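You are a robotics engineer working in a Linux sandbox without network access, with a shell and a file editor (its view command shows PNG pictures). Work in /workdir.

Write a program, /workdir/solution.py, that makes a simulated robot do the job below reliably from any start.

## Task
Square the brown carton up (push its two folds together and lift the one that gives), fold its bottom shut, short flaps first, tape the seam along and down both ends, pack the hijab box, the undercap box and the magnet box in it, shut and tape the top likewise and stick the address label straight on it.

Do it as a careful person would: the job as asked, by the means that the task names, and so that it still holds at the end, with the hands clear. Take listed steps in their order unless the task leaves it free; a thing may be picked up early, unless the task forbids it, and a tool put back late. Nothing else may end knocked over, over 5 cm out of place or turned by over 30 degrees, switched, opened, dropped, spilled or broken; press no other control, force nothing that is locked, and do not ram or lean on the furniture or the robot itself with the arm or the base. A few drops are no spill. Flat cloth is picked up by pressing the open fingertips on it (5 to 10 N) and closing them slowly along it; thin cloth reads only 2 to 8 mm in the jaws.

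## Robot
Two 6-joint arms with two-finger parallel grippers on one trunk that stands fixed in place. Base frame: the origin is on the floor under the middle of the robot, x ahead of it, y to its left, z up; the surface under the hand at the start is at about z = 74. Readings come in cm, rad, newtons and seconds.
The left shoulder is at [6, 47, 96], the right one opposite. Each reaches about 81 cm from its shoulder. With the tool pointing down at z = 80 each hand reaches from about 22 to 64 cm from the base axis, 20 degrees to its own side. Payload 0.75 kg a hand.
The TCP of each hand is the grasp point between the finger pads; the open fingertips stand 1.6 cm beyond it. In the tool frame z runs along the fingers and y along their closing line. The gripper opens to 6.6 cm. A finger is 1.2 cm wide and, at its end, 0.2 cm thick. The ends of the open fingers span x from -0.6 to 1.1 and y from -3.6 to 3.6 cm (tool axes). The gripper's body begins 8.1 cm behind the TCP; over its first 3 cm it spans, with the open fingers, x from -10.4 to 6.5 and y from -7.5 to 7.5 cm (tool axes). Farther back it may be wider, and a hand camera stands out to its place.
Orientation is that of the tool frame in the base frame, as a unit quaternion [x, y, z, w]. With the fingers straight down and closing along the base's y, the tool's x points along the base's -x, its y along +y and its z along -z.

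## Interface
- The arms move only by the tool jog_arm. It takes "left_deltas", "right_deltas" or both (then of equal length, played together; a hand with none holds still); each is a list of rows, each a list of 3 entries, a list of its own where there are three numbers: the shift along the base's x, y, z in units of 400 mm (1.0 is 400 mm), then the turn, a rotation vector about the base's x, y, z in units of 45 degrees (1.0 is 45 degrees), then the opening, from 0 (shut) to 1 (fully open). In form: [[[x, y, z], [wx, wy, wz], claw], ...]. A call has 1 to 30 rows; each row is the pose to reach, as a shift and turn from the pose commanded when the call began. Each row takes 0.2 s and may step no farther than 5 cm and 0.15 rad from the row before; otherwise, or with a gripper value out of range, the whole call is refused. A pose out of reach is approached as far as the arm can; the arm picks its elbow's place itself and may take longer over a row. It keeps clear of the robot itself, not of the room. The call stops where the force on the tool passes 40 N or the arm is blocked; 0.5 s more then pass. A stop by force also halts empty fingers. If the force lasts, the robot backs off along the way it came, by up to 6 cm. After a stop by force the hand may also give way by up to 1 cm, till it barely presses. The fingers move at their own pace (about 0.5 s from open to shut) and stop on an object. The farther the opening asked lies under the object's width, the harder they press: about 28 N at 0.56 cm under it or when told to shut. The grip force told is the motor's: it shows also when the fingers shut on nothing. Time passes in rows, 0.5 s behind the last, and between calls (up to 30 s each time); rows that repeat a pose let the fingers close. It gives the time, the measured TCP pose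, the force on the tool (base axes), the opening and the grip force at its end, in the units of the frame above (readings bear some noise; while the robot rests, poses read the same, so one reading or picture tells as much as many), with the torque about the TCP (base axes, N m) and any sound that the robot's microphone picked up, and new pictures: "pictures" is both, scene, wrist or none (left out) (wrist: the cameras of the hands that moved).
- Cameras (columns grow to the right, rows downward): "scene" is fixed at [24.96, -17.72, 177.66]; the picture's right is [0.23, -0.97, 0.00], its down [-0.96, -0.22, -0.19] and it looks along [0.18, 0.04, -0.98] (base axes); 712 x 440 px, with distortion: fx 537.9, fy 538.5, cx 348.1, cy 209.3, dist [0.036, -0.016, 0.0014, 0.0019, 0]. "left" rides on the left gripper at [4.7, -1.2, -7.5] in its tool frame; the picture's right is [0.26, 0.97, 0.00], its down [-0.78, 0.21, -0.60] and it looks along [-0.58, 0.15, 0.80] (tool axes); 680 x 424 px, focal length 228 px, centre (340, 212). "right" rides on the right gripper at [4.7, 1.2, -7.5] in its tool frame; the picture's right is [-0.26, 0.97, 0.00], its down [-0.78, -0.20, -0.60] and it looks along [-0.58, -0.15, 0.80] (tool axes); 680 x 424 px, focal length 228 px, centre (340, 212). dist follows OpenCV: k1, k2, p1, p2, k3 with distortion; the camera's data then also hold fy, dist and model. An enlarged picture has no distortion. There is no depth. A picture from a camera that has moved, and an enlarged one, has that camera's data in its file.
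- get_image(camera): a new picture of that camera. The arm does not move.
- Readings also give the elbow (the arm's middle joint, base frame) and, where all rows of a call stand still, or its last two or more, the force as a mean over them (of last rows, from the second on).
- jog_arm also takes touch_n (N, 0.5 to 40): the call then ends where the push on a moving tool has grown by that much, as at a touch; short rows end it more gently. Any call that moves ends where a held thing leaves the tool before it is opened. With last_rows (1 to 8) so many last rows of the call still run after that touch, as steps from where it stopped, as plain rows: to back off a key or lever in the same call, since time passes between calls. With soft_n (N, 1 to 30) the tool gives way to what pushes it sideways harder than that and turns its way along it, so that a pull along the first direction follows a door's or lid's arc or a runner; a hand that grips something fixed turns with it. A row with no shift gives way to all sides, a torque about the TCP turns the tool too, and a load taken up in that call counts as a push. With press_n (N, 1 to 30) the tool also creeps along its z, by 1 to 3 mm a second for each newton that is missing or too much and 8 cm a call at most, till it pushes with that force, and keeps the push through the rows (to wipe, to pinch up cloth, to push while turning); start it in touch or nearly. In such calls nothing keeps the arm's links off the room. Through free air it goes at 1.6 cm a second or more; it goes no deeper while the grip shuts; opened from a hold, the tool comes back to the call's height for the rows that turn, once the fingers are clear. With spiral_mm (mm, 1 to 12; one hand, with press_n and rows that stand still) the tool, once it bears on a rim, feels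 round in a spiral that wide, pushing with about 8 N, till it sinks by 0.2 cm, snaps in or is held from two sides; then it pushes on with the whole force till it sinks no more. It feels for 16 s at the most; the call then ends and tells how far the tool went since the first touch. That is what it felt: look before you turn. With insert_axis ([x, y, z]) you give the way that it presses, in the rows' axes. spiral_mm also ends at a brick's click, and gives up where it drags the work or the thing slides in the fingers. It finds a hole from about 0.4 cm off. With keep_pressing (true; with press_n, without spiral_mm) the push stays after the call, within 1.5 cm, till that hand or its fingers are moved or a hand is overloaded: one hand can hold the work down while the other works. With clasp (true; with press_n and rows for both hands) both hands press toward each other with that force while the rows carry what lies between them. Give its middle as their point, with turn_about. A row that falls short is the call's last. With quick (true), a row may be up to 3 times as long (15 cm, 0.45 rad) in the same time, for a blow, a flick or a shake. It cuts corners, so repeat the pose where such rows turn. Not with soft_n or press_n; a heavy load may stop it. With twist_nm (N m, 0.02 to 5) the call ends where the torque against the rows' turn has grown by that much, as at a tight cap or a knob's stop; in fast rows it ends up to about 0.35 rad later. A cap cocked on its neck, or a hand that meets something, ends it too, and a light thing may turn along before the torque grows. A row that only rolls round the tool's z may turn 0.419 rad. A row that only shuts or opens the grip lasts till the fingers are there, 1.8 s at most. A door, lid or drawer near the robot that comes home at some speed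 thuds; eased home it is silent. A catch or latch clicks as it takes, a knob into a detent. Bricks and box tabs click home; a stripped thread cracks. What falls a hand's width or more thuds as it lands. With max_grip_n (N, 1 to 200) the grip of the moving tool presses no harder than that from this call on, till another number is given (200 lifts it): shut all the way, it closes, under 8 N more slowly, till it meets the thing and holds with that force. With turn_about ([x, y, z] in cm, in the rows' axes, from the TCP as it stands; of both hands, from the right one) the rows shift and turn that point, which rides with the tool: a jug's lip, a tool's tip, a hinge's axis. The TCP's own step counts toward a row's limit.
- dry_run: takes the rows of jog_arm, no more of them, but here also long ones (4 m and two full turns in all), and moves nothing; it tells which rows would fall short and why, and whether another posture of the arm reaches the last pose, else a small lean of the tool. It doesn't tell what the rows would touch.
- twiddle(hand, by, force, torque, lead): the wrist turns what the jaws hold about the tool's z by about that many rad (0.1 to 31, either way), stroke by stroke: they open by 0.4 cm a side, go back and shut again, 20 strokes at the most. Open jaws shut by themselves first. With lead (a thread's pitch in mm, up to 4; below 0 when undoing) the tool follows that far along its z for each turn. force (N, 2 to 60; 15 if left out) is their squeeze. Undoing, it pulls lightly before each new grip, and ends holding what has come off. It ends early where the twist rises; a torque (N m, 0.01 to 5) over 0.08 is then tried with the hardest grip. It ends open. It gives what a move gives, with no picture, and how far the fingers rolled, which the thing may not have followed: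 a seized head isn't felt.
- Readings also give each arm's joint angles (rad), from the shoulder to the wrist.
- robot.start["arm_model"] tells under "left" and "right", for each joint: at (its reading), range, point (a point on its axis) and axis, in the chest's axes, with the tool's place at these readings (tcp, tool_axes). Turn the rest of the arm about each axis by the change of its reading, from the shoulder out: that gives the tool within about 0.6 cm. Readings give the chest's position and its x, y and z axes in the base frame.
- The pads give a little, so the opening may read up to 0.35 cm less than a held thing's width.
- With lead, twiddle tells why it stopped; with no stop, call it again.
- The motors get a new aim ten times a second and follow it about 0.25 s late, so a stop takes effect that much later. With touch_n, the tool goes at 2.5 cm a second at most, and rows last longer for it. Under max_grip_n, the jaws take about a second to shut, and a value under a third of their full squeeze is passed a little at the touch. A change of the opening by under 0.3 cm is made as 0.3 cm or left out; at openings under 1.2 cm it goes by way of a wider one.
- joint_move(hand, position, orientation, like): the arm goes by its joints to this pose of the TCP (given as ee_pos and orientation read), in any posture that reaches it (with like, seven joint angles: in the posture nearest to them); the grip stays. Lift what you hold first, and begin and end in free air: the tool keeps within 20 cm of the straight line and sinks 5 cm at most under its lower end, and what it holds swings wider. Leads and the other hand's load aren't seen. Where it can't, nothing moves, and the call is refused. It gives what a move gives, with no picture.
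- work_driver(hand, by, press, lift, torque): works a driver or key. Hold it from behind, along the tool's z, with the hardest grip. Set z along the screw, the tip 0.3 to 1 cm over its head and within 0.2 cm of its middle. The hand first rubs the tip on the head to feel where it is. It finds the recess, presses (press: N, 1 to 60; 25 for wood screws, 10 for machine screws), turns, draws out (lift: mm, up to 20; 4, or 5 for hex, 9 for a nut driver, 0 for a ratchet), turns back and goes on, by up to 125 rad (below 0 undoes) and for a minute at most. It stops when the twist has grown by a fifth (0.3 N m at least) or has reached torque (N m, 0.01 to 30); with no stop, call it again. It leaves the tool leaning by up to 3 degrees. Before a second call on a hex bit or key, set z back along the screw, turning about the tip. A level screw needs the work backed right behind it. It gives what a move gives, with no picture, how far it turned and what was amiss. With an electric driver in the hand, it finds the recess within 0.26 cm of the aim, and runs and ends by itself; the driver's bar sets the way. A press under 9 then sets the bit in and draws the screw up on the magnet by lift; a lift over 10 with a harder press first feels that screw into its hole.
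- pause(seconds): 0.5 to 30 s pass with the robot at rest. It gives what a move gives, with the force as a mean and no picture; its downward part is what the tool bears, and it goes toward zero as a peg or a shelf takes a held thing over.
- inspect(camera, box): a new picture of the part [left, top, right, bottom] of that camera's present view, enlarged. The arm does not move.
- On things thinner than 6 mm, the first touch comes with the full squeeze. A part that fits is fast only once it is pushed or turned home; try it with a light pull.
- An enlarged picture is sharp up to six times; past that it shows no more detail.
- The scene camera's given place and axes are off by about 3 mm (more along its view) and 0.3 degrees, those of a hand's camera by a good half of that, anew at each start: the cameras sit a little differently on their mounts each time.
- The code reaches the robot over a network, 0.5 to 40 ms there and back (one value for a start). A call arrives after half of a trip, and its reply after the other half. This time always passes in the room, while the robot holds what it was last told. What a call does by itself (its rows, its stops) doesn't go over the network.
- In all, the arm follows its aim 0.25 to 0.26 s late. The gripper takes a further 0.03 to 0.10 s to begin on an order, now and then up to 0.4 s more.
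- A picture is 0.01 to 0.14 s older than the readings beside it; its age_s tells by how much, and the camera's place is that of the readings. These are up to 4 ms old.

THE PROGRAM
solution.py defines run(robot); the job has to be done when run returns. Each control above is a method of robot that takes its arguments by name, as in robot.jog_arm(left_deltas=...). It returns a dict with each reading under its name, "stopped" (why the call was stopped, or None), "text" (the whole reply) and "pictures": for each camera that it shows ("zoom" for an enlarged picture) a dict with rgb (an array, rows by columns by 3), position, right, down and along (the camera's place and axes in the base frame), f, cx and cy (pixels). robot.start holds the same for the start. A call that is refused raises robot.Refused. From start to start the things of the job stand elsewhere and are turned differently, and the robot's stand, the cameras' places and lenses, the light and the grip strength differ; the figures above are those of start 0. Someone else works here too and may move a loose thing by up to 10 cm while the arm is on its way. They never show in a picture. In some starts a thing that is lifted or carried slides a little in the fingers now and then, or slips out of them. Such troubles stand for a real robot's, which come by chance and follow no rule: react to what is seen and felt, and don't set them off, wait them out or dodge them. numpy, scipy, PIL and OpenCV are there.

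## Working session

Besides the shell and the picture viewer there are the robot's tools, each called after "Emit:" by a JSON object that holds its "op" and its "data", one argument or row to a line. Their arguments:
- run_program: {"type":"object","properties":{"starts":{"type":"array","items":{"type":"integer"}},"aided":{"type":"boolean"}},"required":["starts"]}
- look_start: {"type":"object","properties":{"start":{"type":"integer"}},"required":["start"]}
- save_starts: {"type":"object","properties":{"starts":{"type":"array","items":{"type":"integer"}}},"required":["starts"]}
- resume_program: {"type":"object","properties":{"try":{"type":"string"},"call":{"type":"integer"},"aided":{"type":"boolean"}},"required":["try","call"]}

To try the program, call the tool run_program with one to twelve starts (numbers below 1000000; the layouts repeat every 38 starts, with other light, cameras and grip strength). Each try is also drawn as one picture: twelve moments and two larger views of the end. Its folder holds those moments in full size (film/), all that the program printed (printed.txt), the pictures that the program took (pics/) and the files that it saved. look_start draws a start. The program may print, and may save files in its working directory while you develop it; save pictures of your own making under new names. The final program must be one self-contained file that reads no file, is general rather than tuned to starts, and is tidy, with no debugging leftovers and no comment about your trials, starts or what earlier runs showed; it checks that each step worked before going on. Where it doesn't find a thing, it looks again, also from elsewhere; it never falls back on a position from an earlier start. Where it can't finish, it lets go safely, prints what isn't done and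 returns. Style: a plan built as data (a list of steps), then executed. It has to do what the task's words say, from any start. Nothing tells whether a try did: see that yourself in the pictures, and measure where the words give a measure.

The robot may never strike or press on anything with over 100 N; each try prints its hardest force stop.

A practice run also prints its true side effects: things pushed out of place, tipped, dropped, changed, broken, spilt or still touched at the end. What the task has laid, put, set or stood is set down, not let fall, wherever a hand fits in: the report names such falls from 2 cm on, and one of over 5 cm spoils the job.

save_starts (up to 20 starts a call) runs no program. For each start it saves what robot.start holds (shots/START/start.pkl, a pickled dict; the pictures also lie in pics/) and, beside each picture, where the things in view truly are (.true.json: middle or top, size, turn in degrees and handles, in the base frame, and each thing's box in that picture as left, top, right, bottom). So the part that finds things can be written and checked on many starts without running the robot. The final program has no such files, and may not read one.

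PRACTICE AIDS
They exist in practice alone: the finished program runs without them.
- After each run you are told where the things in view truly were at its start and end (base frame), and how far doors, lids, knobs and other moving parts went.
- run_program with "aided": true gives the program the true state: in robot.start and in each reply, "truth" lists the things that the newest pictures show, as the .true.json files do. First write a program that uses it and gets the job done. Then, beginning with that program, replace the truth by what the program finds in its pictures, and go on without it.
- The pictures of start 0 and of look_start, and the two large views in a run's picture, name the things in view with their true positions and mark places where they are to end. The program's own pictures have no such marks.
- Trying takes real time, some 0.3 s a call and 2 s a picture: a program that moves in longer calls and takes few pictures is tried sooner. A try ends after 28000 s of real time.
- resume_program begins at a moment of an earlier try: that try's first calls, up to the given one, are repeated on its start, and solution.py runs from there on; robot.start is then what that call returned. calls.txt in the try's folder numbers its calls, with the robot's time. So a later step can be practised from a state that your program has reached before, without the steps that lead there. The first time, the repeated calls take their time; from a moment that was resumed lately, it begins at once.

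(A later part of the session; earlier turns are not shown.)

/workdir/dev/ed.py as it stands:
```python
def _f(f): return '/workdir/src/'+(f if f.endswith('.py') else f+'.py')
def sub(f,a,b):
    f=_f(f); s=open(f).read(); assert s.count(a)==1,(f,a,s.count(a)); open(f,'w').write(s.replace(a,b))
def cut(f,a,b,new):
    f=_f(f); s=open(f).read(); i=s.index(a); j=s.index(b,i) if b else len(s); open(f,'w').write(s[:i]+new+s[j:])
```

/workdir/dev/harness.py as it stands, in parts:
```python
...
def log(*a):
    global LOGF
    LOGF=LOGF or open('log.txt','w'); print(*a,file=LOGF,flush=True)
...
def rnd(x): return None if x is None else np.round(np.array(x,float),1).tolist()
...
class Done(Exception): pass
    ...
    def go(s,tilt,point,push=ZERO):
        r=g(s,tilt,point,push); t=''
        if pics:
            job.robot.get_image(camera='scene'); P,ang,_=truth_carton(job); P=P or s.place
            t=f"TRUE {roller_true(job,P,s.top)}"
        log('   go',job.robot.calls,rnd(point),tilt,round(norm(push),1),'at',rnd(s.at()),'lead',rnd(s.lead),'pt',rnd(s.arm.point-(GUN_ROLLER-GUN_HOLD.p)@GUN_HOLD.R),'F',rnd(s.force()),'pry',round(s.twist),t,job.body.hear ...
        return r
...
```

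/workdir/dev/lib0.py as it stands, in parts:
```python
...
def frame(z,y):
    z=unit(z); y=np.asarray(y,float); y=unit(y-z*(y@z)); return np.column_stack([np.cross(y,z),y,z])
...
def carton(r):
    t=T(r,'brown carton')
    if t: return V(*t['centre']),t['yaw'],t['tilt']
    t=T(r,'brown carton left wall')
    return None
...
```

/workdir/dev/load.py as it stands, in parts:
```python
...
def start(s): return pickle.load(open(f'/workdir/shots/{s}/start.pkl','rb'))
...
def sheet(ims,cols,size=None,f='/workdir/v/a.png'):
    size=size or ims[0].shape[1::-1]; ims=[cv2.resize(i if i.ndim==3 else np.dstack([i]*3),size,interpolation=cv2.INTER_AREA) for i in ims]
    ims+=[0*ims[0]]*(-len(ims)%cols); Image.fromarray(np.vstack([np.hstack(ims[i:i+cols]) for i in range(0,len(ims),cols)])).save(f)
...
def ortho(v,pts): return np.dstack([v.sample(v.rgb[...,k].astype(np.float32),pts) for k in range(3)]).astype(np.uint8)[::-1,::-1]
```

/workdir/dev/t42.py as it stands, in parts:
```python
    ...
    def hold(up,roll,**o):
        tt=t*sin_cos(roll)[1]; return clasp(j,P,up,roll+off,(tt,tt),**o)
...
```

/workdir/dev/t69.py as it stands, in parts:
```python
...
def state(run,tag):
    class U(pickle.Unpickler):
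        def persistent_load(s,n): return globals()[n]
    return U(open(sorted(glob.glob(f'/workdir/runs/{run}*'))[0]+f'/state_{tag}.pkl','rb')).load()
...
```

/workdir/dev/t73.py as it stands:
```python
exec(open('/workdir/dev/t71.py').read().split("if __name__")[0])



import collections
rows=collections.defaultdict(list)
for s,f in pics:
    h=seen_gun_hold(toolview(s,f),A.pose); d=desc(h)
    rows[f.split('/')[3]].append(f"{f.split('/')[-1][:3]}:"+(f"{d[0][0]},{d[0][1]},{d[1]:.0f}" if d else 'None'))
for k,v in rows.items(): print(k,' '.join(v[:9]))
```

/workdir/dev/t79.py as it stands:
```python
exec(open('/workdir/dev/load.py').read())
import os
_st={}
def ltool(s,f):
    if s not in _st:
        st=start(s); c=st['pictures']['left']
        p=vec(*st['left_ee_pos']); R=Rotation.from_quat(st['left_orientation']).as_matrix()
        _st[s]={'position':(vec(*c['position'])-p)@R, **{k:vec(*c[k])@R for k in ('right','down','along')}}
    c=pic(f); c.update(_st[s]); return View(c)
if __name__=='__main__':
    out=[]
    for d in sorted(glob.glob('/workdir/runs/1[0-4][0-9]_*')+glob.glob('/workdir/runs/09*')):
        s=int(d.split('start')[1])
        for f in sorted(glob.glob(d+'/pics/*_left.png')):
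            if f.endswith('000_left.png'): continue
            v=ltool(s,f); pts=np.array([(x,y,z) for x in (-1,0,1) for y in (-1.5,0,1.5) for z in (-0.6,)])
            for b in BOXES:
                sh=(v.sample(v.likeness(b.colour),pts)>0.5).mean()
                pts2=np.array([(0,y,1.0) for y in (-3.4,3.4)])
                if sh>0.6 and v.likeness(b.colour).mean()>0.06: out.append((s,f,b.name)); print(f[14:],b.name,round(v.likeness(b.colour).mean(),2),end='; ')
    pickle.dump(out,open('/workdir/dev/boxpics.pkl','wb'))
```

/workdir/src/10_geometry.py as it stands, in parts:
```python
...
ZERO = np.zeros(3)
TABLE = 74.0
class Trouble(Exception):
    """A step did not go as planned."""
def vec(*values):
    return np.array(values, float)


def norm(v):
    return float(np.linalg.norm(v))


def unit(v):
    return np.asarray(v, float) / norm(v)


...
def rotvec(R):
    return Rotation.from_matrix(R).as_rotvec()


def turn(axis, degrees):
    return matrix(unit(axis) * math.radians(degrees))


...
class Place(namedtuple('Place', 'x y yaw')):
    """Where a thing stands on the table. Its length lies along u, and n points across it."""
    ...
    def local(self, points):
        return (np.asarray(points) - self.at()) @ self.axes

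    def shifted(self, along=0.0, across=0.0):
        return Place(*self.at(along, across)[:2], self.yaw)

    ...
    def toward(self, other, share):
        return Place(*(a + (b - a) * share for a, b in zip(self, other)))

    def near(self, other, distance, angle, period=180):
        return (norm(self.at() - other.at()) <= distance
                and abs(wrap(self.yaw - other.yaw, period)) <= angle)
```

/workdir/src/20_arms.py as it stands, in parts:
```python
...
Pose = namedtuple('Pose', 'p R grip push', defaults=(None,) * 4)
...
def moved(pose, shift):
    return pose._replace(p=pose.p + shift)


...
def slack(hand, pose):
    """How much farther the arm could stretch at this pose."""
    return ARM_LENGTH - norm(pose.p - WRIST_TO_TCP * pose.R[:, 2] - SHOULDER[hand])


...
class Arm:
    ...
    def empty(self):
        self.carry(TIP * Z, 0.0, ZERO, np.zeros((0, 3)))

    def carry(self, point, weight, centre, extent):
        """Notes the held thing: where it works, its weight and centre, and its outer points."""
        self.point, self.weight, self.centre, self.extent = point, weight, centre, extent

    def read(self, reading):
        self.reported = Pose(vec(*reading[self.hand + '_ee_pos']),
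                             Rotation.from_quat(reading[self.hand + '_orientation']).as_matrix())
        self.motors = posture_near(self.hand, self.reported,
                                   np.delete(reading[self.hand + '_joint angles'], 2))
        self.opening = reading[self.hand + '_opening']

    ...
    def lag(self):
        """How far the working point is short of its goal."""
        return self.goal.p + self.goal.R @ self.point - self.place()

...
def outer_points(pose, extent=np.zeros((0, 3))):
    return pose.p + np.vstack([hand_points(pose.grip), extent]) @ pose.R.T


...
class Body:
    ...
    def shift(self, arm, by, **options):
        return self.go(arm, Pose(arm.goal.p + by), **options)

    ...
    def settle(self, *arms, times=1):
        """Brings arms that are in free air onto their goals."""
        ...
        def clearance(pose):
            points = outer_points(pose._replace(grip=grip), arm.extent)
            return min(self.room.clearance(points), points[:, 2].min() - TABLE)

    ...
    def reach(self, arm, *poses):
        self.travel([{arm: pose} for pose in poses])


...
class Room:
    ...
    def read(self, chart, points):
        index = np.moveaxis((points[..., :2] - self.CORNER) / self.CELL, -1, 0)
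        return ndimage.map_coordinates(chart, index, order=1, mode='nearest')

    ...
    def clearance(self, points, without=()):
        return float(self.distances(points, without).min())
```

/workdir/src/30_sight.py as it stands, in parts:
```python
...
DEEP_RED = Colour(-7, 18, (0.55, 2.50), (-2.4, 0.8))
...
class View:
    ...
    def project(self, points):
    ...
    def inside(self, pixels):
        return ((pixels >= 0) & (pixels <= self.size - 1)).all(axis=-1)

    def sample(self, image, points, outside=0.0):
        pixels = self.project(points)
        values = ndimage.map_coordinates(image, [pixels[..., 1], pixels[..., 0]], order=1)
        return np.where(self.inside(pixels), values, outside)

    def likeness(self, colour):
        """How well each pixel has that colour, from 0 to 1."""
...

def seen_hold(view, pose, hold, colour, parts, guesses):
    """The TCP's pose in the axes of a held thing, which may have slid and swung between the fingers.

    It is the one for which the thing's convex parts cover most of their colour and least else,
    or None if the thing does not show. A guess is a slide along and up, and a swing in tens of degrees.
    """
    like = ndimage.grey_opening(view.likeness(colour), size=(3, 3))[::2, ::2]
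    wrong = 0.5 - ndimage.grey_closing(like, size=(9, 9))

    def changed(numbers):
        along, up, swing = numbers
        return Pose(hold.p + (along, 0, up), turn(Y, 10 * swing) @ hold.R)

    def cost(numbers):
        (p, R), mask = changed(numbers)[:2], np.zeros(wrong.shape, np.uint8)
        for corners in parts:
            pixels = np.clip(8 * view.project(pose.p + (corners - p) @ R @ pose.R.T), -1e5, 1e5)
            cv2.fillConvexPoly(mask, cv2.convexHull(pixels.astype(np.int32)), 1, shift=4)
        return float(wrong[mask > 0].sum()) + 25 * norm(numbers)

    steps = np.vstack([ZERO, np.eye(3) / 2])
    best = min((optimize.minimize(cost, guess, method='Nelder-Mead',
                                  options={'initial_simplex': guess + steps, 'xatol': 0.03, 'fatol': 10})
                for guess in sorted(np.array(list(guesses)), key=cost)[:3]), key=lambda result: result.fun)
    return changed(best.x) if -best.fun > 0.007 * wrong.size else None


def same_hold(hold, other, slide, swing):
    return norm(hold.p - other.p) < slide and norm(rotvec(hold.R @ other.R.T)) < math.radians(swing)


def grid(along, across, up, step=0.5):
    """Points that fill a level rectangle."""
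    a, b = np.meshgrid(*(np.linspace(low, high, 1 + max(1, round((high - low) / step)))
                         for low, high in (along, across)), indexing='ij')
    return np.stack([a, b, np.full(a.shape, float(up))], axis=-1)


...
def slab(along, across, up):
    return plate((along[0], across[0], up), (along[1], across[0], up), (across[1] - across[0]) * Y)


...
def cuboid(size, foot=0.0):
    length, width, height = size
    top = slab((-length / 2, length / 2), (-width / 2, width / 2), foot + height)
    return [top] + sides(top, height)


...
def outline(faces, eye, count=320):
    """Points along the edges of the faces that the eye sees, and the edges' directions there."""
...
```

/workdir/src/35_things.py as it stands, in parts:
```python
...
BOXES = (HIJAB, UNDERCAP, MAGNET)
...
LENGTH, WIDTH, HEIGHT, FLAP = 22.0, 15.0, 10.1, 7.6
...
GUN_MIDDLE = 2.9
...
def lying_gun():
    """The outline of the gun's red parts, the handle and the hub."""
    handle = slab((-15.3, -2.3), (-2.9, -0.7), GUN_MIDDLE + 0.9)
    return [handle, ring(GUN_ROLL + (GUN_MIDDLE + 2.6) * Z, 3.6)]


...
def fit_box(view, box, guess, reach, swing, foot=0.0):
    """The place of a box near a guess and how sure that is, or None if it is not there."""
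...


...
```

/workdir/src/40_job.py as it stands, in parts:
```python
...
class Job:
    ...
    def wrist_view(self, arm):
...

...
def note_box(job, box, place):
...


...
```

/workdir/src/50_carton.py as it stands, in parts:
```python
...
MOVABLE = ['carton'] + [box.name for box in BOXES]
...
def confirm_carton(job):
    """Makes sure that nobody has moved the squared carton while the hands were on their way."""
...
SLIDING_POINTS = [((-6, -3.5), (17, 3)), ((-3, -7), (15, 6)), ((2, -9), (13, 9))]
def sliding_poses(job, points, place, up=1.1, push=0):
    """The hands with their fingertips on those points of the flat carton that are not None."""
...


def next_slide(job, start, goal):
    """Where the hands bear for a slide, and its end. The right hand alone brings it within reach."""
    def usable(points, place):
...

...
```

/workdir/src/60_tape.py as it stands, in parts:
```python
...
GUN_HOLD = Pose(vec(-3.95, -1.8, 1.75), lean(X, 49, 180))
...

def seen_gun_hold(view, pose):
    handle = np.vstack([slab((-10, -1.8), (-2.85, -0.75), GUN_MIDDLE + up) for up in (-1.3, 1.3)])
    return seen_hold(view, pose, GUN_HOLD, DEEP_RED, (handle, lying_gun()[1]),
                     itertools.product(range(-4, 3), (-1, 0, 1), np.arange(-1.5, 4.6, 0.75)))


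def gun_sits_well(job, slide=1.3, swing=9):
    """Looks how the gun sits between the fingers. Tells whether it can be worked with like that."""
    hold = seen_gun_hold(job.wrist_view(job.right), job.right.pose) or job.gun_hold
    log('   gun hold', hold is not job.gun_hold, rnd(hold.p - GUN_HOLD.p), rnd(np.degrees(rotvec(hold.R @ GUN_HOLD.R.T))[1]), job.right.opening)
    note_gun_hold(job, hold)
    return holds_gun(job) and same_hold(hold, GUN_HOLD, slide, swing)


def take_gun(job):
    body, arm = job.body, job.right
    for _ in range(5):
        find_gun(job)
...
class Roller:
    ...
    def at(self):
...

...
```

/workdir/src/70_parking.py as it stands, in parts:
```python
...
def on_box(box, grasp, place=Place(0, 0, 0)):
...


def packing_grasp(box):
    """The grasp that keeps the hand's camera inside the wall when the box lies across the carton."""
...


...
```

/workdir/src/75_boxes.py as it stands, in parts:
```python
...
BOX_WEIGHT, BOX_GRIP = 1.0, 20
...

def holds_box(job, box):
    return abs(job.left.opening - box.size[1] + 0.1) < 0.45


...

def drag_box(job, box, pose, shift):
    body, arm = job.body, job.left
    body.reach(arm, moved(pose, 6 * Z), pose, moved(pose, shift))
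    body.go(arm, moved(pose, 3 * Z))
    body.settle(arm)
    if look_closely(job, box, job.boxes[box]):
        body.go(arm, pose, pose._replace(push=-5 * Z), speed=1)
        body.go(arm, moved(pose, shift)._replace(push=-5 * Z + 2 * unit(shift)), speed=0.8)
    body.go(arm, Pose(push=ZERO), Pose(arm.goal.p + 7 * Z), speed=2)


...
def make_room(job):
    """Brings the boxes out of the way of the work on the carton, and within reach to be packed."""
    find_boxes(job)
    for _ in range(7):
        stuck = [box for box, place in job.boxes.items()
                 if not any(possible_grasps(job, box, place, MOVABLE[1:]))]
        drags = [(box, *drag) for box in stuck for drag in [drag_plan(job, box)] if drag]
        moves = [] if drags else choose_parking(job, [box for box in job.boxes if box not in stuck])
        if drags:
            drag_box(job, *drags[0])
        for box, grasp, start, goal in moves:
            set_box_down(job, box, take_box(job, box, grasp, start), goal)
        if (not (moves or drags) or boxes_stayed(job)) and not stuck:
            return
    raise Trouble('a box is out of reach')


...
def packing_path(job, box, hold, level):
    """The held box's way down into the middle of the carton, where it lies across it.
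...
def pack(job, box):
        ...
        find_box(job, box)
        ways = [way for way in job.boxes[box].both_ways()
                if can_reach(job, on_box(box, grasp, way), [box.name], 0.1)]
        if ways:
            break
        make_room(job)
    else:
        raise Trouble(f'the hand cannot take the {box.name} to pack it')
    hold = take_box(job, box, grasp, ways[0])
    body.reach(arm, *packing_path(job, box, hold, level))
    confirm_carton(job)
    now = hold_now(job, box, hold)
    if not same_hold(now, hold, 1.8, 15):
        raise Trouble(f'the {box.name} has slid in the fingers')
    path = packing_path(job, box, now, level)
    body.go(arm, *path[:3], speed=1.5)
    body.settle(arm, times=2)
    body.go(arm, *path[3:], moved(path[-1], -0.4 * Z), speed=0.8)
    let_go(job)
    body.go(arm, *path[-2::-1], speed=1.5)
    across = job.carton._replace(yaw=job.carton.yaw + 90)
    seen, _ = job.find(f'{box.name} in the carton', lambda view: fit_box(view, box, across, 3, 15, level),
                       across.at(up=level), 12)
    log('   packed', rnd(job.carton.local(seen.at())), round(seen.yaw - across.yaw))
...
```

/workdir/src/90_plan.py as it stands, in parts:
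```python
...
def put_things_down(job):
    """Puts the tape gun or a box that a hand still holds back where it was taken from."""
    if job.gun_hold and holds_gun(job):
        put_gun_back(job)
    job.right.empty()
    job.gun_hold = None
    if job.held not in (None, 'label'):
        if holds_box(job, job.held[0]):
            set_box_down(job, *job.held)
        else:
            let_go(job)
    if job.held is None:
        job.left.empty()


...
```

```bash
cd /workdir; sed -n 1,215p src/50_carton.py
```

```text
# --------------------------------------------------------------------------------------------
# Making up the carton
# --------------------------------------------------------------------------------------------

SQUARE_ANGLES = range(60, 121, 3)
MOVABLE = ['carton'] + [box.name for box in BOXES]
FOLD_GRIP = 0.6
OUTER_FINGER, INNER_FINGER = (vec(0, side * FOLD_GRIP * OPENING / 2, TIP) for side in (-1, 1))


def each_side(job, pose):
    """A waypoint for both hands: pose is given 1 for the left hand and -1 for the right."""
    return {job.left: pose(1), job.right: pose(-1)}


def lifted(waypoint, height):
    return {arm: moved(pose, height * Z) for arm, pose in waypoint.items()}


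def note_carton(job, place, height):
    job.carton = place
    half = SIDE - FLAP * sin_cos(min(job.flaps.near, job.flaps.far, 0))[0] if job.rim else TUBE
    job.room.blocks['carton'] = Block(place, 2 * END, 2 * half, height)


def find_lying_carton(job):
    place, angle = job.find('squared carton', lambda view: fit_lying_carton(
        view, job.carton, 8, SQUARE_ANGLES), job.carton.at(up=8), 19)
    note_carton(job, place.shifted(WIDTH / 2 * sin_cos(angle)[1]), WIDTH + 0.5)
    return angle


def find_carton(job, expected=None):
    """Finds the standing carton and how its flaps stand."""
    def fit(view):
        fits = (fit_standing_carton(view, job.rim, job.carton, expected or job.flaps, reach) for reach in (11, 22))
        return next(filter(None, fits), None)

    place, job.flaps = job.find('carton', fit, job.carton.at(up=job.rim - 3), 18)
    note_carton(job, place, job.rim + FLAP * max(sin_cos(angle)[1] for angle in job.flaps[:4]))


def confirm_carton(job):
    """Makes sure that nobody has moved the squared carton while the hands were on their way."""
    faces = standing_carton(job.rim, job.flaps) if job.rim else lying_carton(90)
    edges = Edges(job.look()).without_robot()
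    seen, score = edges.fit(faces, job.carton, 10, 20)
    here = edges.fit(faces, job.carton, 0.8, 2)[1]
    log('   confirm', rnd(job.carton.local(seen.at())), round(seen.yaw - job.carton.yaw), round(score, 2), round(here, 2))
    if not seen.near(job.carton, 1.5, 4) and score > 1.15 * here:
        raise Trouble('the carton is no longer where it was')


def squaring_poses(job, place):
    """The left fingers as a stop at one fold, and the outer right finger behind the other."""
    lifter = lean(-place.u, 20, 90)
    behind = place.at(LENGTH / 2 + WIDTH + 1.2, -1)
    return {job.left: tip_at(place.at(-LENGTH / 2 - 1, -1), lean(place.u, 36, -90), 0),
            job.right: Pose(behind - lifter @ OUTER_FINGER, lifter, FOLD_GRIP)}


# Where both hands hold the carton's ends: how high and how far across, how far they are rolled
# about its length, and how far each is tilted about the line through its fingertips.
# The fingertips bear the carton's weight only at tilts up to about 15 degrees.
Hold = namedtuple('Hold', 'up across roll tilts')
LYING_HOLD, STOOD_UP_HOLD = Hold(10.2, -2, 0, (10, 10)), Hold(TUBE + 2, 2.5, 90, (8, -8))
FLIP_HOLD, FLIPPED_HOLD = Hold(11, 0, 188, (-11, -11)), Hold(6.85, 0, 8, (11, 11))
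SHIFTING_HOLD = Hold(14.5, 0, 90, (13, -13))


def clasp(job, place, hold, gap=0.0, squeeze=0.0):
    """Both hands with their fingertips on the carton's ends."""
    def pose(side):
        way = side * place.u
        R = turn(-place.u, hold.roll) @ lean(way, 90 - hold.tilts[side < 0])
        return tip_at(place.at(0, hold.across, hold.up) - (END + 0.05 + gap) * way, R, 0.6, squeeze * way)

    return each_side(job, pose)


def cradle(job, place, gap=0.0, squeeze=0.0, rim=UPRIGHT, diagonal=1):
    """Both hands with their open fingers astride two opposite corners of the standing carton."""
    def pose(side):
        middle, way = place.at(up=rim - 3.45), side * unit(place.u - diagonal * place.n)
        corner = middle - side * (END * place.u - diagonal * SIDE * place.n)
        return tip_at(corner + (1.9 - gap) * way, lean(way, 50), 0.7, squeeze * unit(middle - corner))

    return each_side(job, pose)


def flat_points(place):
    along = (-LENGTH / 2, LENGTH / 2 + WIDTH)
    return place.world(grid(along, (-TUBE, TUBE), 1, 1.5).reshape(-1, 3))


def hands_points(waypoints):
    return np.vstack([outer_points(pose) for waypoint in waypoints for pose in waypoint.values()])


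def squaring_points(job, place):
    """The low points that the carton and the hands take up while it is squared and picked up."""
    hands = [squaring_poses(job, place)] + [clasp(job, place, LYING_HOLD, gap) for gap in (0, 2)]
    leaning = np.vstack([grid((-LENGTH / 2 - up,) * 2, (-TUBE, TUBE), up, 1.5)[0] for up in range(9)])
    return np.vstack([flat_points(place), hands_points(hands), place.world(leaning)])


def squaring_place(job):
    places = [Place(max(40.0, job.room.edge + 9), y, -90) for y in range(-17, -5)]
    return max(places, key=lambda place: (
        min(2.0, job.room.clearance(squaring_points(job, place), MOVABLE)),
        -abs(place.y - min(job.carton.y, -13))))


def floor_points(place):
    return place.world(grid((-END - 1.5, END + 1.5), (-SIDE - 1.5, SIDE + 1.5), 1, 1.5).reshape(-1, 3))


def bottom_up_place(upright):
    """The place for work on the bottom that goes with a place for work on the upright carton."""
    return Place(upright.x, min(upright.y, -6), -52)


def working_place(job):
    return job.standing if job.rim == UPRIGHT else bottom_up_place(job.standing)


def standing_points(job, place):
    """The low points that the standing carton takes up, and the hands that shift it."""
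    return np.vstack([floor_points(place), floor_points(bottom_up_place(place)),
                      floor_points(taping_place(job)),
                      hands_points([cradle(job, place, 2)])])


def flipping_points(job, place):
    """The low points that the carton and the hands take up while it is turned over."""
    hands = [clasp(job, place, hold, gap) for hold in (FLIP_HOLD, FLIPPED_HOLD) for gap in (0, 2)]
    return np.vstack([floor_points(place), hands_points(hands)])


def roomiest(job, places, points, enough):
    """Those of the places whose points keep that clear of the fixed things, or come nearest to it."""
    room = [min(enough, job.room.clearance(points(job, place), MOVABLE)) for place in places]
    return [place for place, clearance in zip(places, room) if clearance > max(room) - 0.3]


def standing_places(job):
    """Places where both arms can work on the upright carton, the best first."""
    return roomiest(job, [Place(max(x, job.room.edge + 7), y, yaw)
                          for x, y, yaw in ((37, -4, -49), (37, -6, -50), (36, -8, -51))], standing_points, 0)


def flipping_places(job):
    """Places where both arms can turn the carton over and then shift it, the best first."""
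    places = [Place(max(x, job.room.edge + 8), y, -73)
              for x, y in ((41, -10), (39, -13), (37, -16), (42, -7), (42, -4))]
    return roomiest(job, [place for place in places if slack('left', cradle(job, place)[job.left]) > 4],
                    flipping_points, 1.5)


# Where the left and the right fingertips may bear on the flat carton to slide it, the best first.
SLIDING_POINTS = [((-6, -3.5), (17, 3)), ((-3, -7), (15, 6)), ((2, -9), (13, 9))]


def sliding_poses(job, points, place, up=1.1, push=0):
    """The hands with their fingertips on those points of the flat carton that are not None."""
    leans = lean(heading(-80), 36, -90), lean(heading(75), 15)
    return {arm: tip_at(place.at(*point, up), R, 0, -push * Z)
            for arm, point, R in zip(job.body.arms, points, leans) if point}


def next_slide(job, start, goal):
    """Where the hands bear for a slide, and its end. The right hand alone brings it within reach."""
    def usable(points, place):
        left, right = sliding_poses(job, points, place).values()
        return (slack('left', left) > 5.5 and job.room.clearance(outer_points(left), MOVABLE) > 1
                and min(left.p[0], right.p[0]) > max(job.room.edge + 4, 30))

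    towards = unit(goal.at() - start.at() + 4 * Y)
    for distance in np.arange(0, 20.0):
        place = Place(*(start.at() + distance * towards)[:2], start.yaw)
        points = next((pair for pair in SLIDING_POINTS if usable(pair, place) and usable(pair, goal)), None)
        if points and not distance:
            return points, goal
        if points:
            return (None, (WIDTH / 2, 0)), Place(*(place.at() + 2 * towards)[:2], start.yaw)
    return SLIDING_POINTS[0], goal


def aimed_off(aim, goal, reached):
    """Where to aim next for a goal, after aiming like this has brought a thing that far."""
    return Place(*(aim + np.clip(np.subtract(goal, reached), (-1, -1, -5), (1, 1, 5))))


def slide_flat_carton(job):
    """Slides the flat carton under the fingertips to where both hands can work on it."""
    body, goal, aim = job.body, job.squaring, job.squaring
    find_flat_carton(job)
    for _ in range(7):
        start = job.carton
        if start.near(goal, 1.5, 5):
            return
        points, end = next_slide(job, start, aim)
        hands = partial(sliding_poses, job, points)
        body.travel([hands(start, 5), hands(end)])
        body.settle(*hands(start))
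        seen = fit_flat_carton(job.look(), start, 2, 5)
        stayed = seen and seen.near(start, 1.2, 3)
        if stayed:
            body.move([hands(start), hands(start, push=6)], speed=1)
            body.move([hands(start.toward(end, share), push=6) for share in np.linspace(0.2, 1, 5)],
                      speed=1, spin=0.05)
            body.move([hands(end), hands(end, 8)], speed=2)
        find_flat_carton(job)
        if stayed and end is aim:
            aim = aimed_off(aim, goal, job.carton)
```

```bash
cd /workdir; cat dev/t69.py | head -20; cat runs/151_start5/log.txt | cut -c1-200; cat dev/t77.py | head -30
```

```text
import sys; sys.path.insert(0,'/workdir/dev')
exec(open('/workdir/dev/load.py').read())
def state(run,tag):
    class U(pickle.Unpickler):
        def persistent_load(s,n): return globals()[n]
    return U(open(sorted(glob.glob(f'/workdir/runs/{run}*'))[0]+f'/state_{tag}.pkl','rb')).load()
for run in sys.argv[1:]:
    print(run)
    for i in range(1,20):
        try: calls,job=state(run,f's{i}')
        except FileNotFoundError as e: continue
        out=[]
        for a in job.body.arms:
            t=a.told; q=posture_near(a.hand,t,a.motors)-SAG-DRAG*a.drag; e=chain(a.hand,q)[0]
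            out.append(f'{np.round(a.reported.p-e.p,1)} {np.round(np.degrees(rotvec(a.reported.R@e.R.T)),1)}'.ljust(40))
        print(i,calls,*out)
== saved s0 call 0 t=0
>> 0 find the things call 0 t=0 10:43:03
   fit_flat_carton [54.7, -13.7, -140.9] TRUE None 17.9s
== saved s1 call 67 t=109
>> 1 move the boxes out of the way call 67 t=109 10:44:38
   look_closely hijab box [34.1, 13.1, 86.7] exp [34.1, 11.6, 85.4] TRUE ([34.0, 11.6, 75.9], -94.0, 0) 1.7s
   hold_now slid [-0.0, 0.0, 0.0] [0.0, 4.6, 0.0] open 5.4 1.0s
== saved s2 call 95 t=152
>> 2 square the carton up call 95 t=152 10:45:37
   fit_flat_carton [54.7, -13.7, -140.8] TRUE None 11.1s
XX call 96 Trouble('the left arm cannot reach that') travel:524 < slide_flat_carton:1552 < square_up:1638
   fit_flat_carton [54.7, -13.7, -140.7] TRUE None 11.0s
XX call 97 Trouble('the left arm cannot reach that') travel:524 < slide_flat_carton:1552 < square_up:1638
   fit_flat_carton [54.7, -13.7, -140.8] TRUE None 13.5s
XX call 98 Trouble('the left arm cannot reach that') travel:524 < slide_flat_carton:1552 < square_up:1638
   fit_flat_carton [54.7, -13.7, -140.8] TRUE None 11.6s
XX call 99 Trouble('the left arm cannot reach that') travel:524 < slide_flat_carton:1552 < square_up:1638
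END ['square the carton up'] 169.1 10:46:32
import sys; args=sys.argv[1:]; sys.argv=sys.argv[:1]
exec(open('/workdir/dev/t69.py').read())
from t31 import mock
def err(room,s):
    b0=[t for t in things(s) if 'bracket' in t['name']]
    if not b0: return None
    x0=min(t['centre'][0] for t in b0); e=5*round(room.edge/5); x0=e+7.5; by=b0[0]['centre'][1]
    d=lambda p:room.read(room.clutter[Room.LOW],np.array(p))
    return np.array([2-d([[x0+5.8*k+dx,by-2.8,75] for dx in (-1.3,0,1.3)]).max() for k in range(6)]).round(1).tolist()
def rechart(j):
    v=j.scene; j.look=lambda:v; j.stand_clear=lambda *a:None; chart_table(j); return j.room
for run in '146_start0 146_start2 146_start4 146_start5 146_start9 122_start1 139_start3 139_start7 139_start8'.split():
    _,j=state(run,'s1'); s=int(run.split('start')[1]); print(run,err(j.room,s),err(rechart(j),s))
ims=[]
for run in '146_start0 146_start2 146_start4 146_start5 146_start6 146_start9 122_start1 139_start3 139_start7 139_start8'.split():
    _,j=state(run,'s1'); room=rechart(j); pts=grid((22,72),(-66,46),TABLE,0.25); im=ortho(j.scene,pts).copy()
    d=room.read(room.clutter[Room.LOW],pts)[::-1,::-1]; im[(d>0.05)&(d<0.3)]=(0,255,255); ims.append(im)
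sheet(ims,3)
```

```bash
cd /workdir; cat > dev/st2.py <<'E'
import sys; args=sys.argv[1:]; sys.argv=sys.argv[:1]
exec(open('/workdir/dev/t69.py').read())
def chartpic(j,extra=(),step=0.15,region=((22,75),(-66,50))):
    room=j.room; pts=grid(*region,TABLE,step); im=ortho(j.scene,pts).copy()
    for h,c in room.clutter.items():
        d=room.read(c,pts)[::-1,::-1]; im[(d>0.05)&(d<0.25)]=(0,255,255) if h<10 else (255,0,255)
    f=room.read(room.free,pts)[::-1,::-1]; im[(f>0.4)&(f<0.6)]=(0,160,0)
    for p,col in extra:
        for q in p:
            u,v=int((region[1][1]-q[1])/step),int((region[0][1]-q[0])/step)
            if 0<=u<im.shape[1]-1 and 0<=v<im.shape[0]-1: im[v:v+2,u:u+2]=col
    return im
E
cat > dev/t83.py <<'E'
exec(open('/workdir/dev/st2.py').read())
_,j=state('151_start5','s2'); print(j.squaring,j.carton,j.room.edge,j.standing,j.flipping)
for pair in SLIDING_POINTS:
  for place in (j.carton,j.carton.toward(j.squaring,.5),j.squaring):
    l,r=sliding_poses(j,pair,place).values(); print(rnd(l.p) if 0 else np.round(l.p,1),np.round(r.p,1),round(slack('left',l),1),round(j.room.clearance(outer_points(l),MOVABLE),1))
print(next_slide(j,j.carton,j.squaring))
sheet([chartpic(j)],1)
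E
python dev/t83.py; grep -n "look_closely\|hold_now\|^XX\|^>>" runs/151_start11/log.txt | tail -22 | cut -c1-150
```

```text
Place(x=40.0, y=-10, yaw=-90) Place(x=np.float64(54.664), y=np.float64(-13.663272727272727), yaw=np.float64(-140.91413260583752)) 30.5 Place(x=37.5, y=-4, yaw=-49) Place(x=39, y=-13, yaw=-73)
[57.  -6.2 76.4] [ 43.3 -27.1  76.6] -3.7 5.5
[46.6 -4.  76.4] [ 42.6 -28.9  76.6] 5.4 7.8
[36.3 -3.1 76.4] [ 42.9 -27.4  76.6] 12.7 7.6
[52.4 -5.4 76.4] [ 46.7 -28.2  76.6] 0.2 5.4
[42.1 -5.2 76.4] [ 46.2 -28.4  76.6] 7.5 12.0
[32.8 -6.1 76.4] [ 45.9 -25.4  76.6] 12.1 4.1
[47.3 -7.  76.4] [ 50.1 -29.2  76.6] 2.7 9.3
[38.2 -8.8 76.4] [ 49.8 -27.8  76.6] 6.9 9.5
[ 30.8 -11.1  76.4] [ 48.9 -23.4  76.6] 8.7 2.1
(((-6, -3.5), (17, 3)), Place(x=40.0, y=-10, yaw=-90))
36:>> 6 tape the bottom call 207 t=406 10:49:50
101:>> 7 see that the tape gun is back call 298 t=561 10:51:43
103:>> 8 see that the boxes are out of the way call 301 t=567 10:51:48
105:>> 9 turn the carton over call 305 t=571 10:51:57
118:>> 10 spread the long top flaps call 337 t=634 10:52:50
126:>> 11 pack the hijab box call 368 t=702 10:53:39
128:   look_closely hijab box [54.7, 36.6, -164.1] exp [54.4, 36.9, -163.4] TRUE ([54.3, 36.9, 75.9], 17.0, 0) 1.1s
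130:   hold_now slid [1.8, 0.0, -0.4] [0.0, 5.3, 0.0] open 5.38 1.5s
131:XX call 382 Trouble('the hijab box has slid in the fingers') pack:2553
132:   hold_now slid [-1.5, 0.0, 0.1] [0.0, 0.0, 0.0] open 5.38 0.5s
134:   look_closely hijab box [56.2, 37.2, -163.4] exp [55.9, 37.4, -162.9] TRUE ([55.8, 37.4, 75.9], 18.0, 0) 1.5s
136:   hold_now slid [1.9, 0.0, -0.5] [0.0, 6.2, 0.0] open 5.38 1.5s
137:XX call 406 Trouble('the hijab box has slid in the fingers') pack:2553
138:   hold_now slid [-1.0, 0.0, 0.2] [0.0, -0.9, 0.0] open 5.38 0.8s
140:   look_closely hijab box [57.0, 37.4, -163.2] exp [56.8, 37.6, -161.8] TRUE ([56.6, 37.7, 75.9], 18.0, 0) 1.4s
142:   hold_now slid [2.1, 0.0, -0.7] [0.0, 8.4, 0.0] open 5.38 1.2s
143:XX call 430 Trouble('the hijab box has slid in the fingers') pack:2553
144:   hold_now slid [-0.8, 0.0, 0.2] [0.0, 0.2, 0.0] open 5.38 0.5s
146:   look_closely hijab box [57.5, 37.9, -162.0] exp [57.2, 38.1, -161.3] TRUE ([57.0, 38.1, 75.9], 19.0, 0) 0.9s
148:   hold_now slid [2.1, 0.0, -0.7] [0.0, 13.0, 0.0] open 5.38 1.5s
149:XX call 454 Trouble('the hijab box has slid in the fingers') pack:2553
150:   hold_now slid [-1.0, 0.0, 0.2] [0.0, -1.8, 0.0] open 5.38 0.5s
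```

View /workdir/v/a.png

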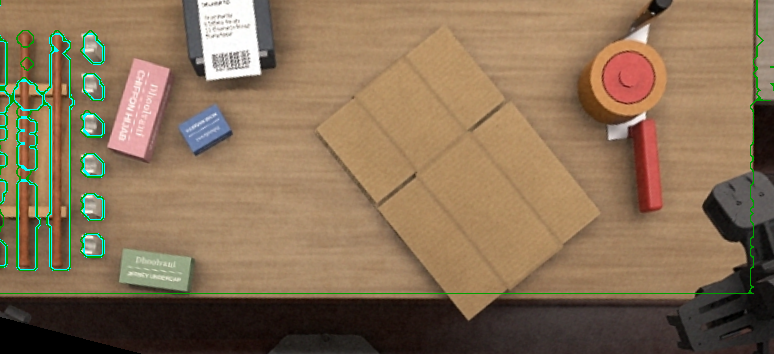

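```bash
cd /workdir; ls runs/151_start11/pics | grep left.png | tr '\n' ' '; cat > dev/t82.py <<'E'
exec(open('/workdir/dev/t79.py').read().split("if __name__")[0])
G=list(itertools.product((-1.5,0,1.5),(0,1),(-3,-1.5,0,1.5,3)))
def show(v,hold,faces,im,col):
    eye=hold.p+hold.R@v.eye
    p,_=outline(faces,eye,2500)
    for u,w in v.project((p-hold.p)@hold.R):
        if 0<=u<im.shape[1]-2 and 0<=w<im.shape[0]-2: im[int(w):int(w)+1,int(u):int(u)+1]=col
ims=[]
for a in sys.argv[1:]:
    run,n,b=a.split(':'); b=BOXES[int(b)]; s=int(run.split('start')[1])
    v=ltool(s,f'/workdir/runs/{run}/pics/{n}_left.png'); h0=on_box(b,packing_grasp(b)); h0=h0._replace(p=h0.p-TABLE*Z)
    h=seen_hold(v,Pose(ZERO,np.eye(3)),h0,b.colour,[np.vstack(cuboid(b.size))],G)
    print(h.p-h0.p,np.degrees(rotvec(h.R@h0.R.T)),v.eye,v.focal)
    im=v.rgb.copy(); show(v,h0,cuboid(b.size),im,(0,255,255)); show(v,h,cuboid(b.size),im,(255,255,0)); ims+=[im,(v.likeness(b.colour)*255).astype(np.uint8)]
sheet(ims,2)
E

```

```text
000_left.png 083_left.png 093_left.png 103_left.png 111_left.png 333_left.png 411_left.png 419_left.png 423_left.png 435_left.png 443_left.png 447_left.png 459_left.png 467_left.png 471_left.png 483_left.png 491_left.png 495_left.png 
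```

```bash
cd /workdir; ls shots | tr '\n' ' '; python dev/t82.py 151_start11:419:0 151_start11:423:0
```

```text
0 1 10 11 12 13 14 15 16 17 18 19 2 20 21 22 23 24 25 26 27 28 29 3 30 31 32 33 34 35 36 37 4 5 6 7 8 9 [-0.13  0.    0.35] [0.   1.08 0.  ] [ 4.68 -1.31 -7.59] [228.2 228.2]
[-1.03  0.    0.44] [0.   0.31 0.  ] [ 4.68 -1.31 -7.59] [228.2 228.2]
```

View /workdir/v/a.png

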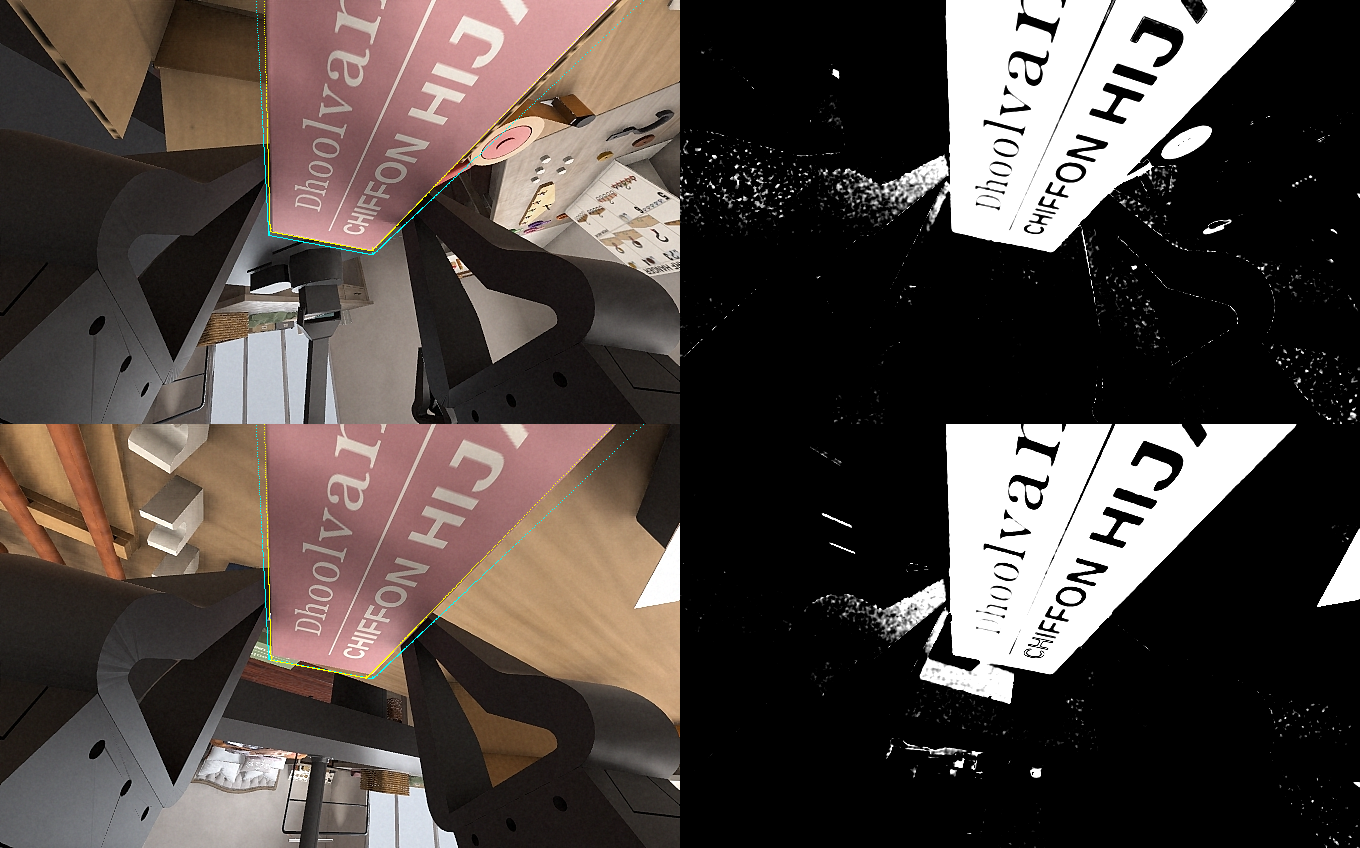

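```bash
cd /workdir/dev; python - <<'E'
from ed import *
cut('30_sight','def seen_hold(','def same_hold(','''def seen_on(points, hold, pose):
    """Where points of a held thing are, given the TCP's pose in its axes and in the base frame."""
    return pose.p + (points - hold.p) @ hold.R @ pose.R.T


def best_hold(hold, merit, slides, lifts, swings):
    """The hold of the most merit, and that merit, for a thing that may have moved between the fingers.

    The search begins on a grid of slides along the thing, lifts, and swings in degrees.
    """
    def changed(numbers):
        along, up, swing = numbers
        return Pose(hold.p + (along, 0, up), turn(Y, 10 * swing) @ hold.R)

    def cost(numbers):
        return -merit(changed(numbers))

    guesses = sorted(np.array(list(itertools.product(slides, lifts, swings))) / (1, 1, 10), key=cost)
    steps = np.vstack([ZERO, np.eye(3)]) * (slides[1] - slides[0]) / 2
    best = min((optimize.minimize(cost, guess, method='Nelder-Mead',
                                  options={'initial_simplex': guess + steps, 'xatol': 0.03, 'fatol': 1})
                for guess in guesses[:3]), key=lambda result: result.fun)
    return changed(best.x), -best.fun


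''')
cut('60_tape','def seen_gun_hold(','def gun_sits_well(','''def seen_gun_hold(view, pose):
    """The TCP's pose in the gun's axes for which handle and hub cover most red and least else, or None."""
    handle = np.vstack([slab((-10, -1.8), (-2.85, -0.75), GUN_MIDDLE + up) for up in (-1.3, 1.3)])
    red = ndimage.grey_closing(view.likeness(DEEP_RED)[::2, ::2], size=(9, 9)) - 0.5

    def merit(hold):
        mask = np.zeros(red.shape, np.uint8)
        for corners in (handle, lying_gun()[1]):
            pixels = np.clip(8 * view.project(seen_on(corners, hold, pose)), -1e5, 1e5)
            cv2.fillConvexPoly(mask, cv2.convexHull(pixels.astype(np.int32)), 1, shift=4)
        return float(red[mask > 0].sum()) / red.size

    hold, score = best_hold(GUN_HOLD, merit, range(-4, 3), (-1, 0, 1), np.arange(-15, 46, 7.5))
    return hold if score > 0.008 else None


''')
cut('75_boxes','def holds_box(','def drag_box(','''# A box in the left hand: the TCP's pose in its axes, where it stood, and how its top looked then.
Load = namedtuple('Load', 'box hold origin lettering')


def holds_box(job, box):
    return abs(job.left.opening - box.size[1] + 0.1) < 0.45


def look_closely(job, box, place):
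    """The box's place as the left hand's camera sees it, if it is still about there.

    That camera tells little about the place along the box, whose ends it may not show.
    """
    seen = fit_box(job.wrist_view(job.left), box, place, 2, 18)
    if not seen or not seen[0].near(place, 1.8, 15):
        return None
    along, across, _ = place.local(seen[0].at())
    return place.shifted(np.clip(along, -0.4, 0.4), across)._replace(yaw=seen[0].yaw)


def lettering(view, pose, box, hold):
    """The print on top of a held box as the hand's camera shows it if the box sits like that."""
    length, width, height = box.size
    points = seen_on(grid((-length / 2, length / 2), (0.6 - width / 2, width / 2 - 0.6), height, 0.15), hold, pose)
    light = view.sample(view.light, points)
    pattern = ((ndimage.gaussian_filter(light, 1) - ndimage.gaussian_filter(light, 3))
               * ndimage.minimum_filter(view.inside(view.project(points)), 9))
    return pattern / (norm(pattern) + 1e-6)


def take_box(job, box, grasp, place):
    body, arm, pose = job.body, job.left, on_box(box, grasp, place)
    body.reach(arm, moved(pose, 7 * Z), pose)
    body.shift(arm, -2.5 * Z)
    body.settle(arm)
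    place = look_closely(job, box, place)
    if not place:
        body.shift(arm, 5 * Z)
        raise Trouble(f'the {box.name} is no longer where it was')
    pose = on_box(box, grasp, place)
    body.go(arm, moved(pose, 3 * Z), speed=1)
    body.settle(arm)
    body.go(arm, pose, speed=1)
    if arm.lag()[2] < -0.9:
        body.shift(arm, 7 * Z)
        raise Trouble(f'the fingers do not get round the {box.name}')
    body.go(arm, Pose(grip=0), hold=7, max_grip_n=BOX_GRIP)
    hold = Pose(place.local(arm.pose.p) * (1, 0, 1), on_box(box, grasp).R)
    corners = np.vstack(cuboid(box.size)[1:])
    arm.carry(-hold.p @ hold.R, BOX_WEIGHT, (box.size[2] / 2 * Z - hold.p) @ hold.R, (corners - hold.p) @ hold.R)
    del job.room.blocks[box.name]
    job.held = Load(box, hold, place, lettering(job.wrist_view(arm), arm.pose, box, hold))
    body.shift(arm, 7 * Z, speed=1.2, may_stop=True)
    if not holds_box(job, box):
        raise Trouble(f'the {box.name} does not come up')


def hold_now(job):
    """The TCP's pose in the axes of the held box, which may have slid between the fingers."""
    (box, hold, _, before), arm = job.held, job.left
    if not holds_box(job, box):
        raise Trouble(f'the {box.name} has slipped out of the fingers')
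    now = partial(lettering, job.wrist_view(arm), arm.pose, box)
    seen, match = best_hold(hold, lambda other: float((now(other) * before).sum()),
                            np.arange(-2.4, 2.5, 0.4), (0, 0.4, 0.8, 1.2), range(-28, 29, 4))
    log('   hold_now', box.name, rnd(seen.p - hold.p), rnd(np.degrees(rotvec(seen.R @ hold.R.T))[1]), round(match, 2))
    return seen if match > 0.4 else hold


def holding_at(hold, base, axes):
    """The pose that gives the held box these axes, with the middle of its base at a point."""
    return Pose(base + axes @ hold.p, axes @ hold.R)


def let_go(job):
    job.left.empty()
    job.held = None
    job.body.go(job.left, job.left.pose, Pose(grip=1), hold=4)


def set_box_down(job, goal):
    body, arm, box = job.body, job.left, job.held.box
    pose = holding_at(job.held.hold, goal.at(), goal.axes)
    body.reach(arm, moved(pose, 7 * Z), pose)
    pose = holding_at(hold_now(job), goal.at(), goal.axes)
    body.go(arm, moved(pose, 5 * Z))
    body.settle(arm)
    body.go(arm, moved(pose, -0.5 * Z), speed=1)
    let_go(job)
    note_box(job, box, goal)
    body.shift(arm, 8 * Z, speed=2)


''')
sub('75_boxes','''            set_box_down(job, box, take_box(job, box, grasp, start), goal)
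''','''            take_box(job, box, grasp, start)
            set_box_down(job, goal)
''')
sub('75_boxes','''    hold = take_box(job, box, grasp, ways[0])
    body.reach(arm, *packing_path(job, box, hold, level))
    confirm_carton(job)
    now = hold_now(job, box, hold)
    if not same_hold(now, hold, 1.8, 15):
        raise Trouble(f'the {box.name} has slid in the fingers')
    path = packing_path(job, box, now, level)
''','''    take_box(job, box, grasp, ways[0])
    body.reach(arm, *packing_path(job, box, job.held.hold, level))
    confirm_carton(job)
    hold = hold_now(job)
    if not same_hold(hold, job.held.hold, 1.8, 15):
        raise Trouble(f'the {box.name} has slid in the fingers')
    path = packing_path(job, box, hold, level)
''')
sub('90_plan','''        if holds_box(job, job.held[0]):
            set_box_down(job, *job.held)
''','''        if holds_box(job, job.held.box):
            set_box_down(job, job.held.origin)
''')
sub('50_carton','''    towards = unit(goal.at() - start.at() + 4 * Y)
    for distance in np.arange(0, 20.0):
        place = Place(*(start.at() + distance * towards)[:2], start.yaw)
        points = next((pair for pair in SLIDING_POINTS if usable(pair, place) and usable(pair, goal)), None)
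        if points and not distance:
            return points, goal
        if points:
            return (None, (WIDTH / 2, 0)), Place(*(place.at() + 2 * towards)[:2], start.yaw)
    return SLIDING_POINTS[0], goal
''','''    towards = unit(goal.at() - start.at() + 4 * Y)
    for distance, share, points in itertools.product(range(20), (1, 0.7, 0.4), SLIDING_POINTS):
        place = Place(*(start.at() + distance * towards)[:2], start.yaw)
        end = goal if share == 1 else place.toward(goal, share)
        if usable(points, place) and usable(points, end):
            if distance:
                return (None, (WIDTH / 2, 0)), Place(*(place.at() + 2 * towards)[:2], start.yaw)
            return points, end
    return SLIDING_POINTS[0], goal
''')
E
cd ..; sed -i "/spy('hold_now'/d" dev/harness.py; grep -n "job.held" src/*.py | grep -v 75_boxes; cat > dev/t84.py <<'E'
exec(open('/workdir/dev/t79.py').read().split("if __name__")[0])
import time
P=Pose(ZERO,np.eye(3))
for run,a,b,k in [('151_start11',419,423,0),('151_start11',443,447,0),('151_start11',419,495,0),('151_start11',467,443,0)]:
    box=BOXES[k]; s=int(run.split('start')[1]); h0=on_box(box,packing_grasp(box)); h0=h0._replace(p=h0.p-TABLE*Z)
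    va,vb=(ltool(s,f'/workdir/runs/{run}/pics/{n}_left.png') for n in (a,b))
    for d,sw in ((ZERO,0),(vec(.9,0,.3),-9),(vec(-1.3,0,0),13)):
        t=time.time(); h=Pose(h0.p+d,turn(Y,sw)@h0.R); before=lettering(va,P,box,h0); now=partial(lettering,vb,P,box)
        seen,m=best_hold(h,lambda o:float((now(o)*before).sum()),np.arange(-2.4, 2.5, 0.4), (-.4,0, 0.4, 0.8), range(-28, 29, 4))
        print(a,b,seen.p-h0.p,np.degrees(rotvec(seen.R@h0.R.T))[1].round(1),round(m,2),round(time.time()-t,1))
E
python dev/t84.py; python dev/t73.py | tail -6 | cut -c1-200
```

```text
src/80_label.py:43:    job.held = 'label'
src/80_label.py:102:    job.held = None
src/80_label.py:112:    if job.held:
src/90_plan.py:44:    if job.held not in (None, 'label'):
src/90_plan.py:45:        if holds_box(job, job.held.box):
src/90_plan.py:46:            set_box_down(job, job.held.origin)
src/90_plan.py:49:    if job.held is None:
419 423 [-0.02  0.    0.  ] 0.3 0.8 0.8
419 423 [-0.02  0.   -0.  ] 0.3 0.8 0.7
419 423 [-0.02  0.    0.  ] 0.4 0.8 1.0
443 447 [ 0.03  0.   -0.  ] -0.3 0.75 1.0
443 447 [ 0.03  0.   -0.  ] -0.4 0.75 1.0
443 447 [ 1.26  0.   -0.09] 45.9 0.66 1.0
419 495 [ 0.13  0.   -0.31] -1.0 0.65 1.0
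419 495 [ 0.14  0.   -0.31] -1.0 0.65 1.1
419 495 [ 0.14  0.   -0.31] -1.1 0.65 1.0
467 443 [-0.09  0.    0.16] -0.5 0.96 1.0
467 443 [-0.09  0.    0.16] -0.5 0.96 1.1
467 443 [-0.08  0.    0.16] -0.6 0.96 1.0
145_start7 293:0.3,-0.1,1 304:0.3,-0.0,1 373:0.1,-0.0,0
146_start0 281:0.5,0.2,-1 292:0.3,0.2,-3 297:0.4,0.3,0 320:0.4,0.2,-0 331:0.2,0.2,-4 336:0.4,0.2,0 359:0.5,0.3,-0 369:0.3,0.4,-5 413:0.2,0.1,-0
146_start2 309:0.3,-0.1,0 320:0.4,-0.1,0 360:0.1,-0.0,2 594:0.4,-0.0,1 604:0.3,0.1,2 642:0.2,0.0,3
146_start4 253:1.1,-0.5,-2 264:0.9,-0.3,-0 303:0.8,-0.1,-4 626:1.1,-0.5,-1 636:1.0,-0.4,0 676:0.9,-0.5,0
146_start6 281:-0.3,-0.6,1 300:-0.2,-0.6,0 319:-0.3,-0.6,1 338:-0.1,-0.6,-0 351:-0.7,8.2,35 357:-0.1,-0.5,1 378:1.2,-0.3,-3 396:1.2,-0.0,-5 415:1.1,-0.0,-5
146_start9 299:-0.3,2.2,4 305:-0.1,-0.4,0
```

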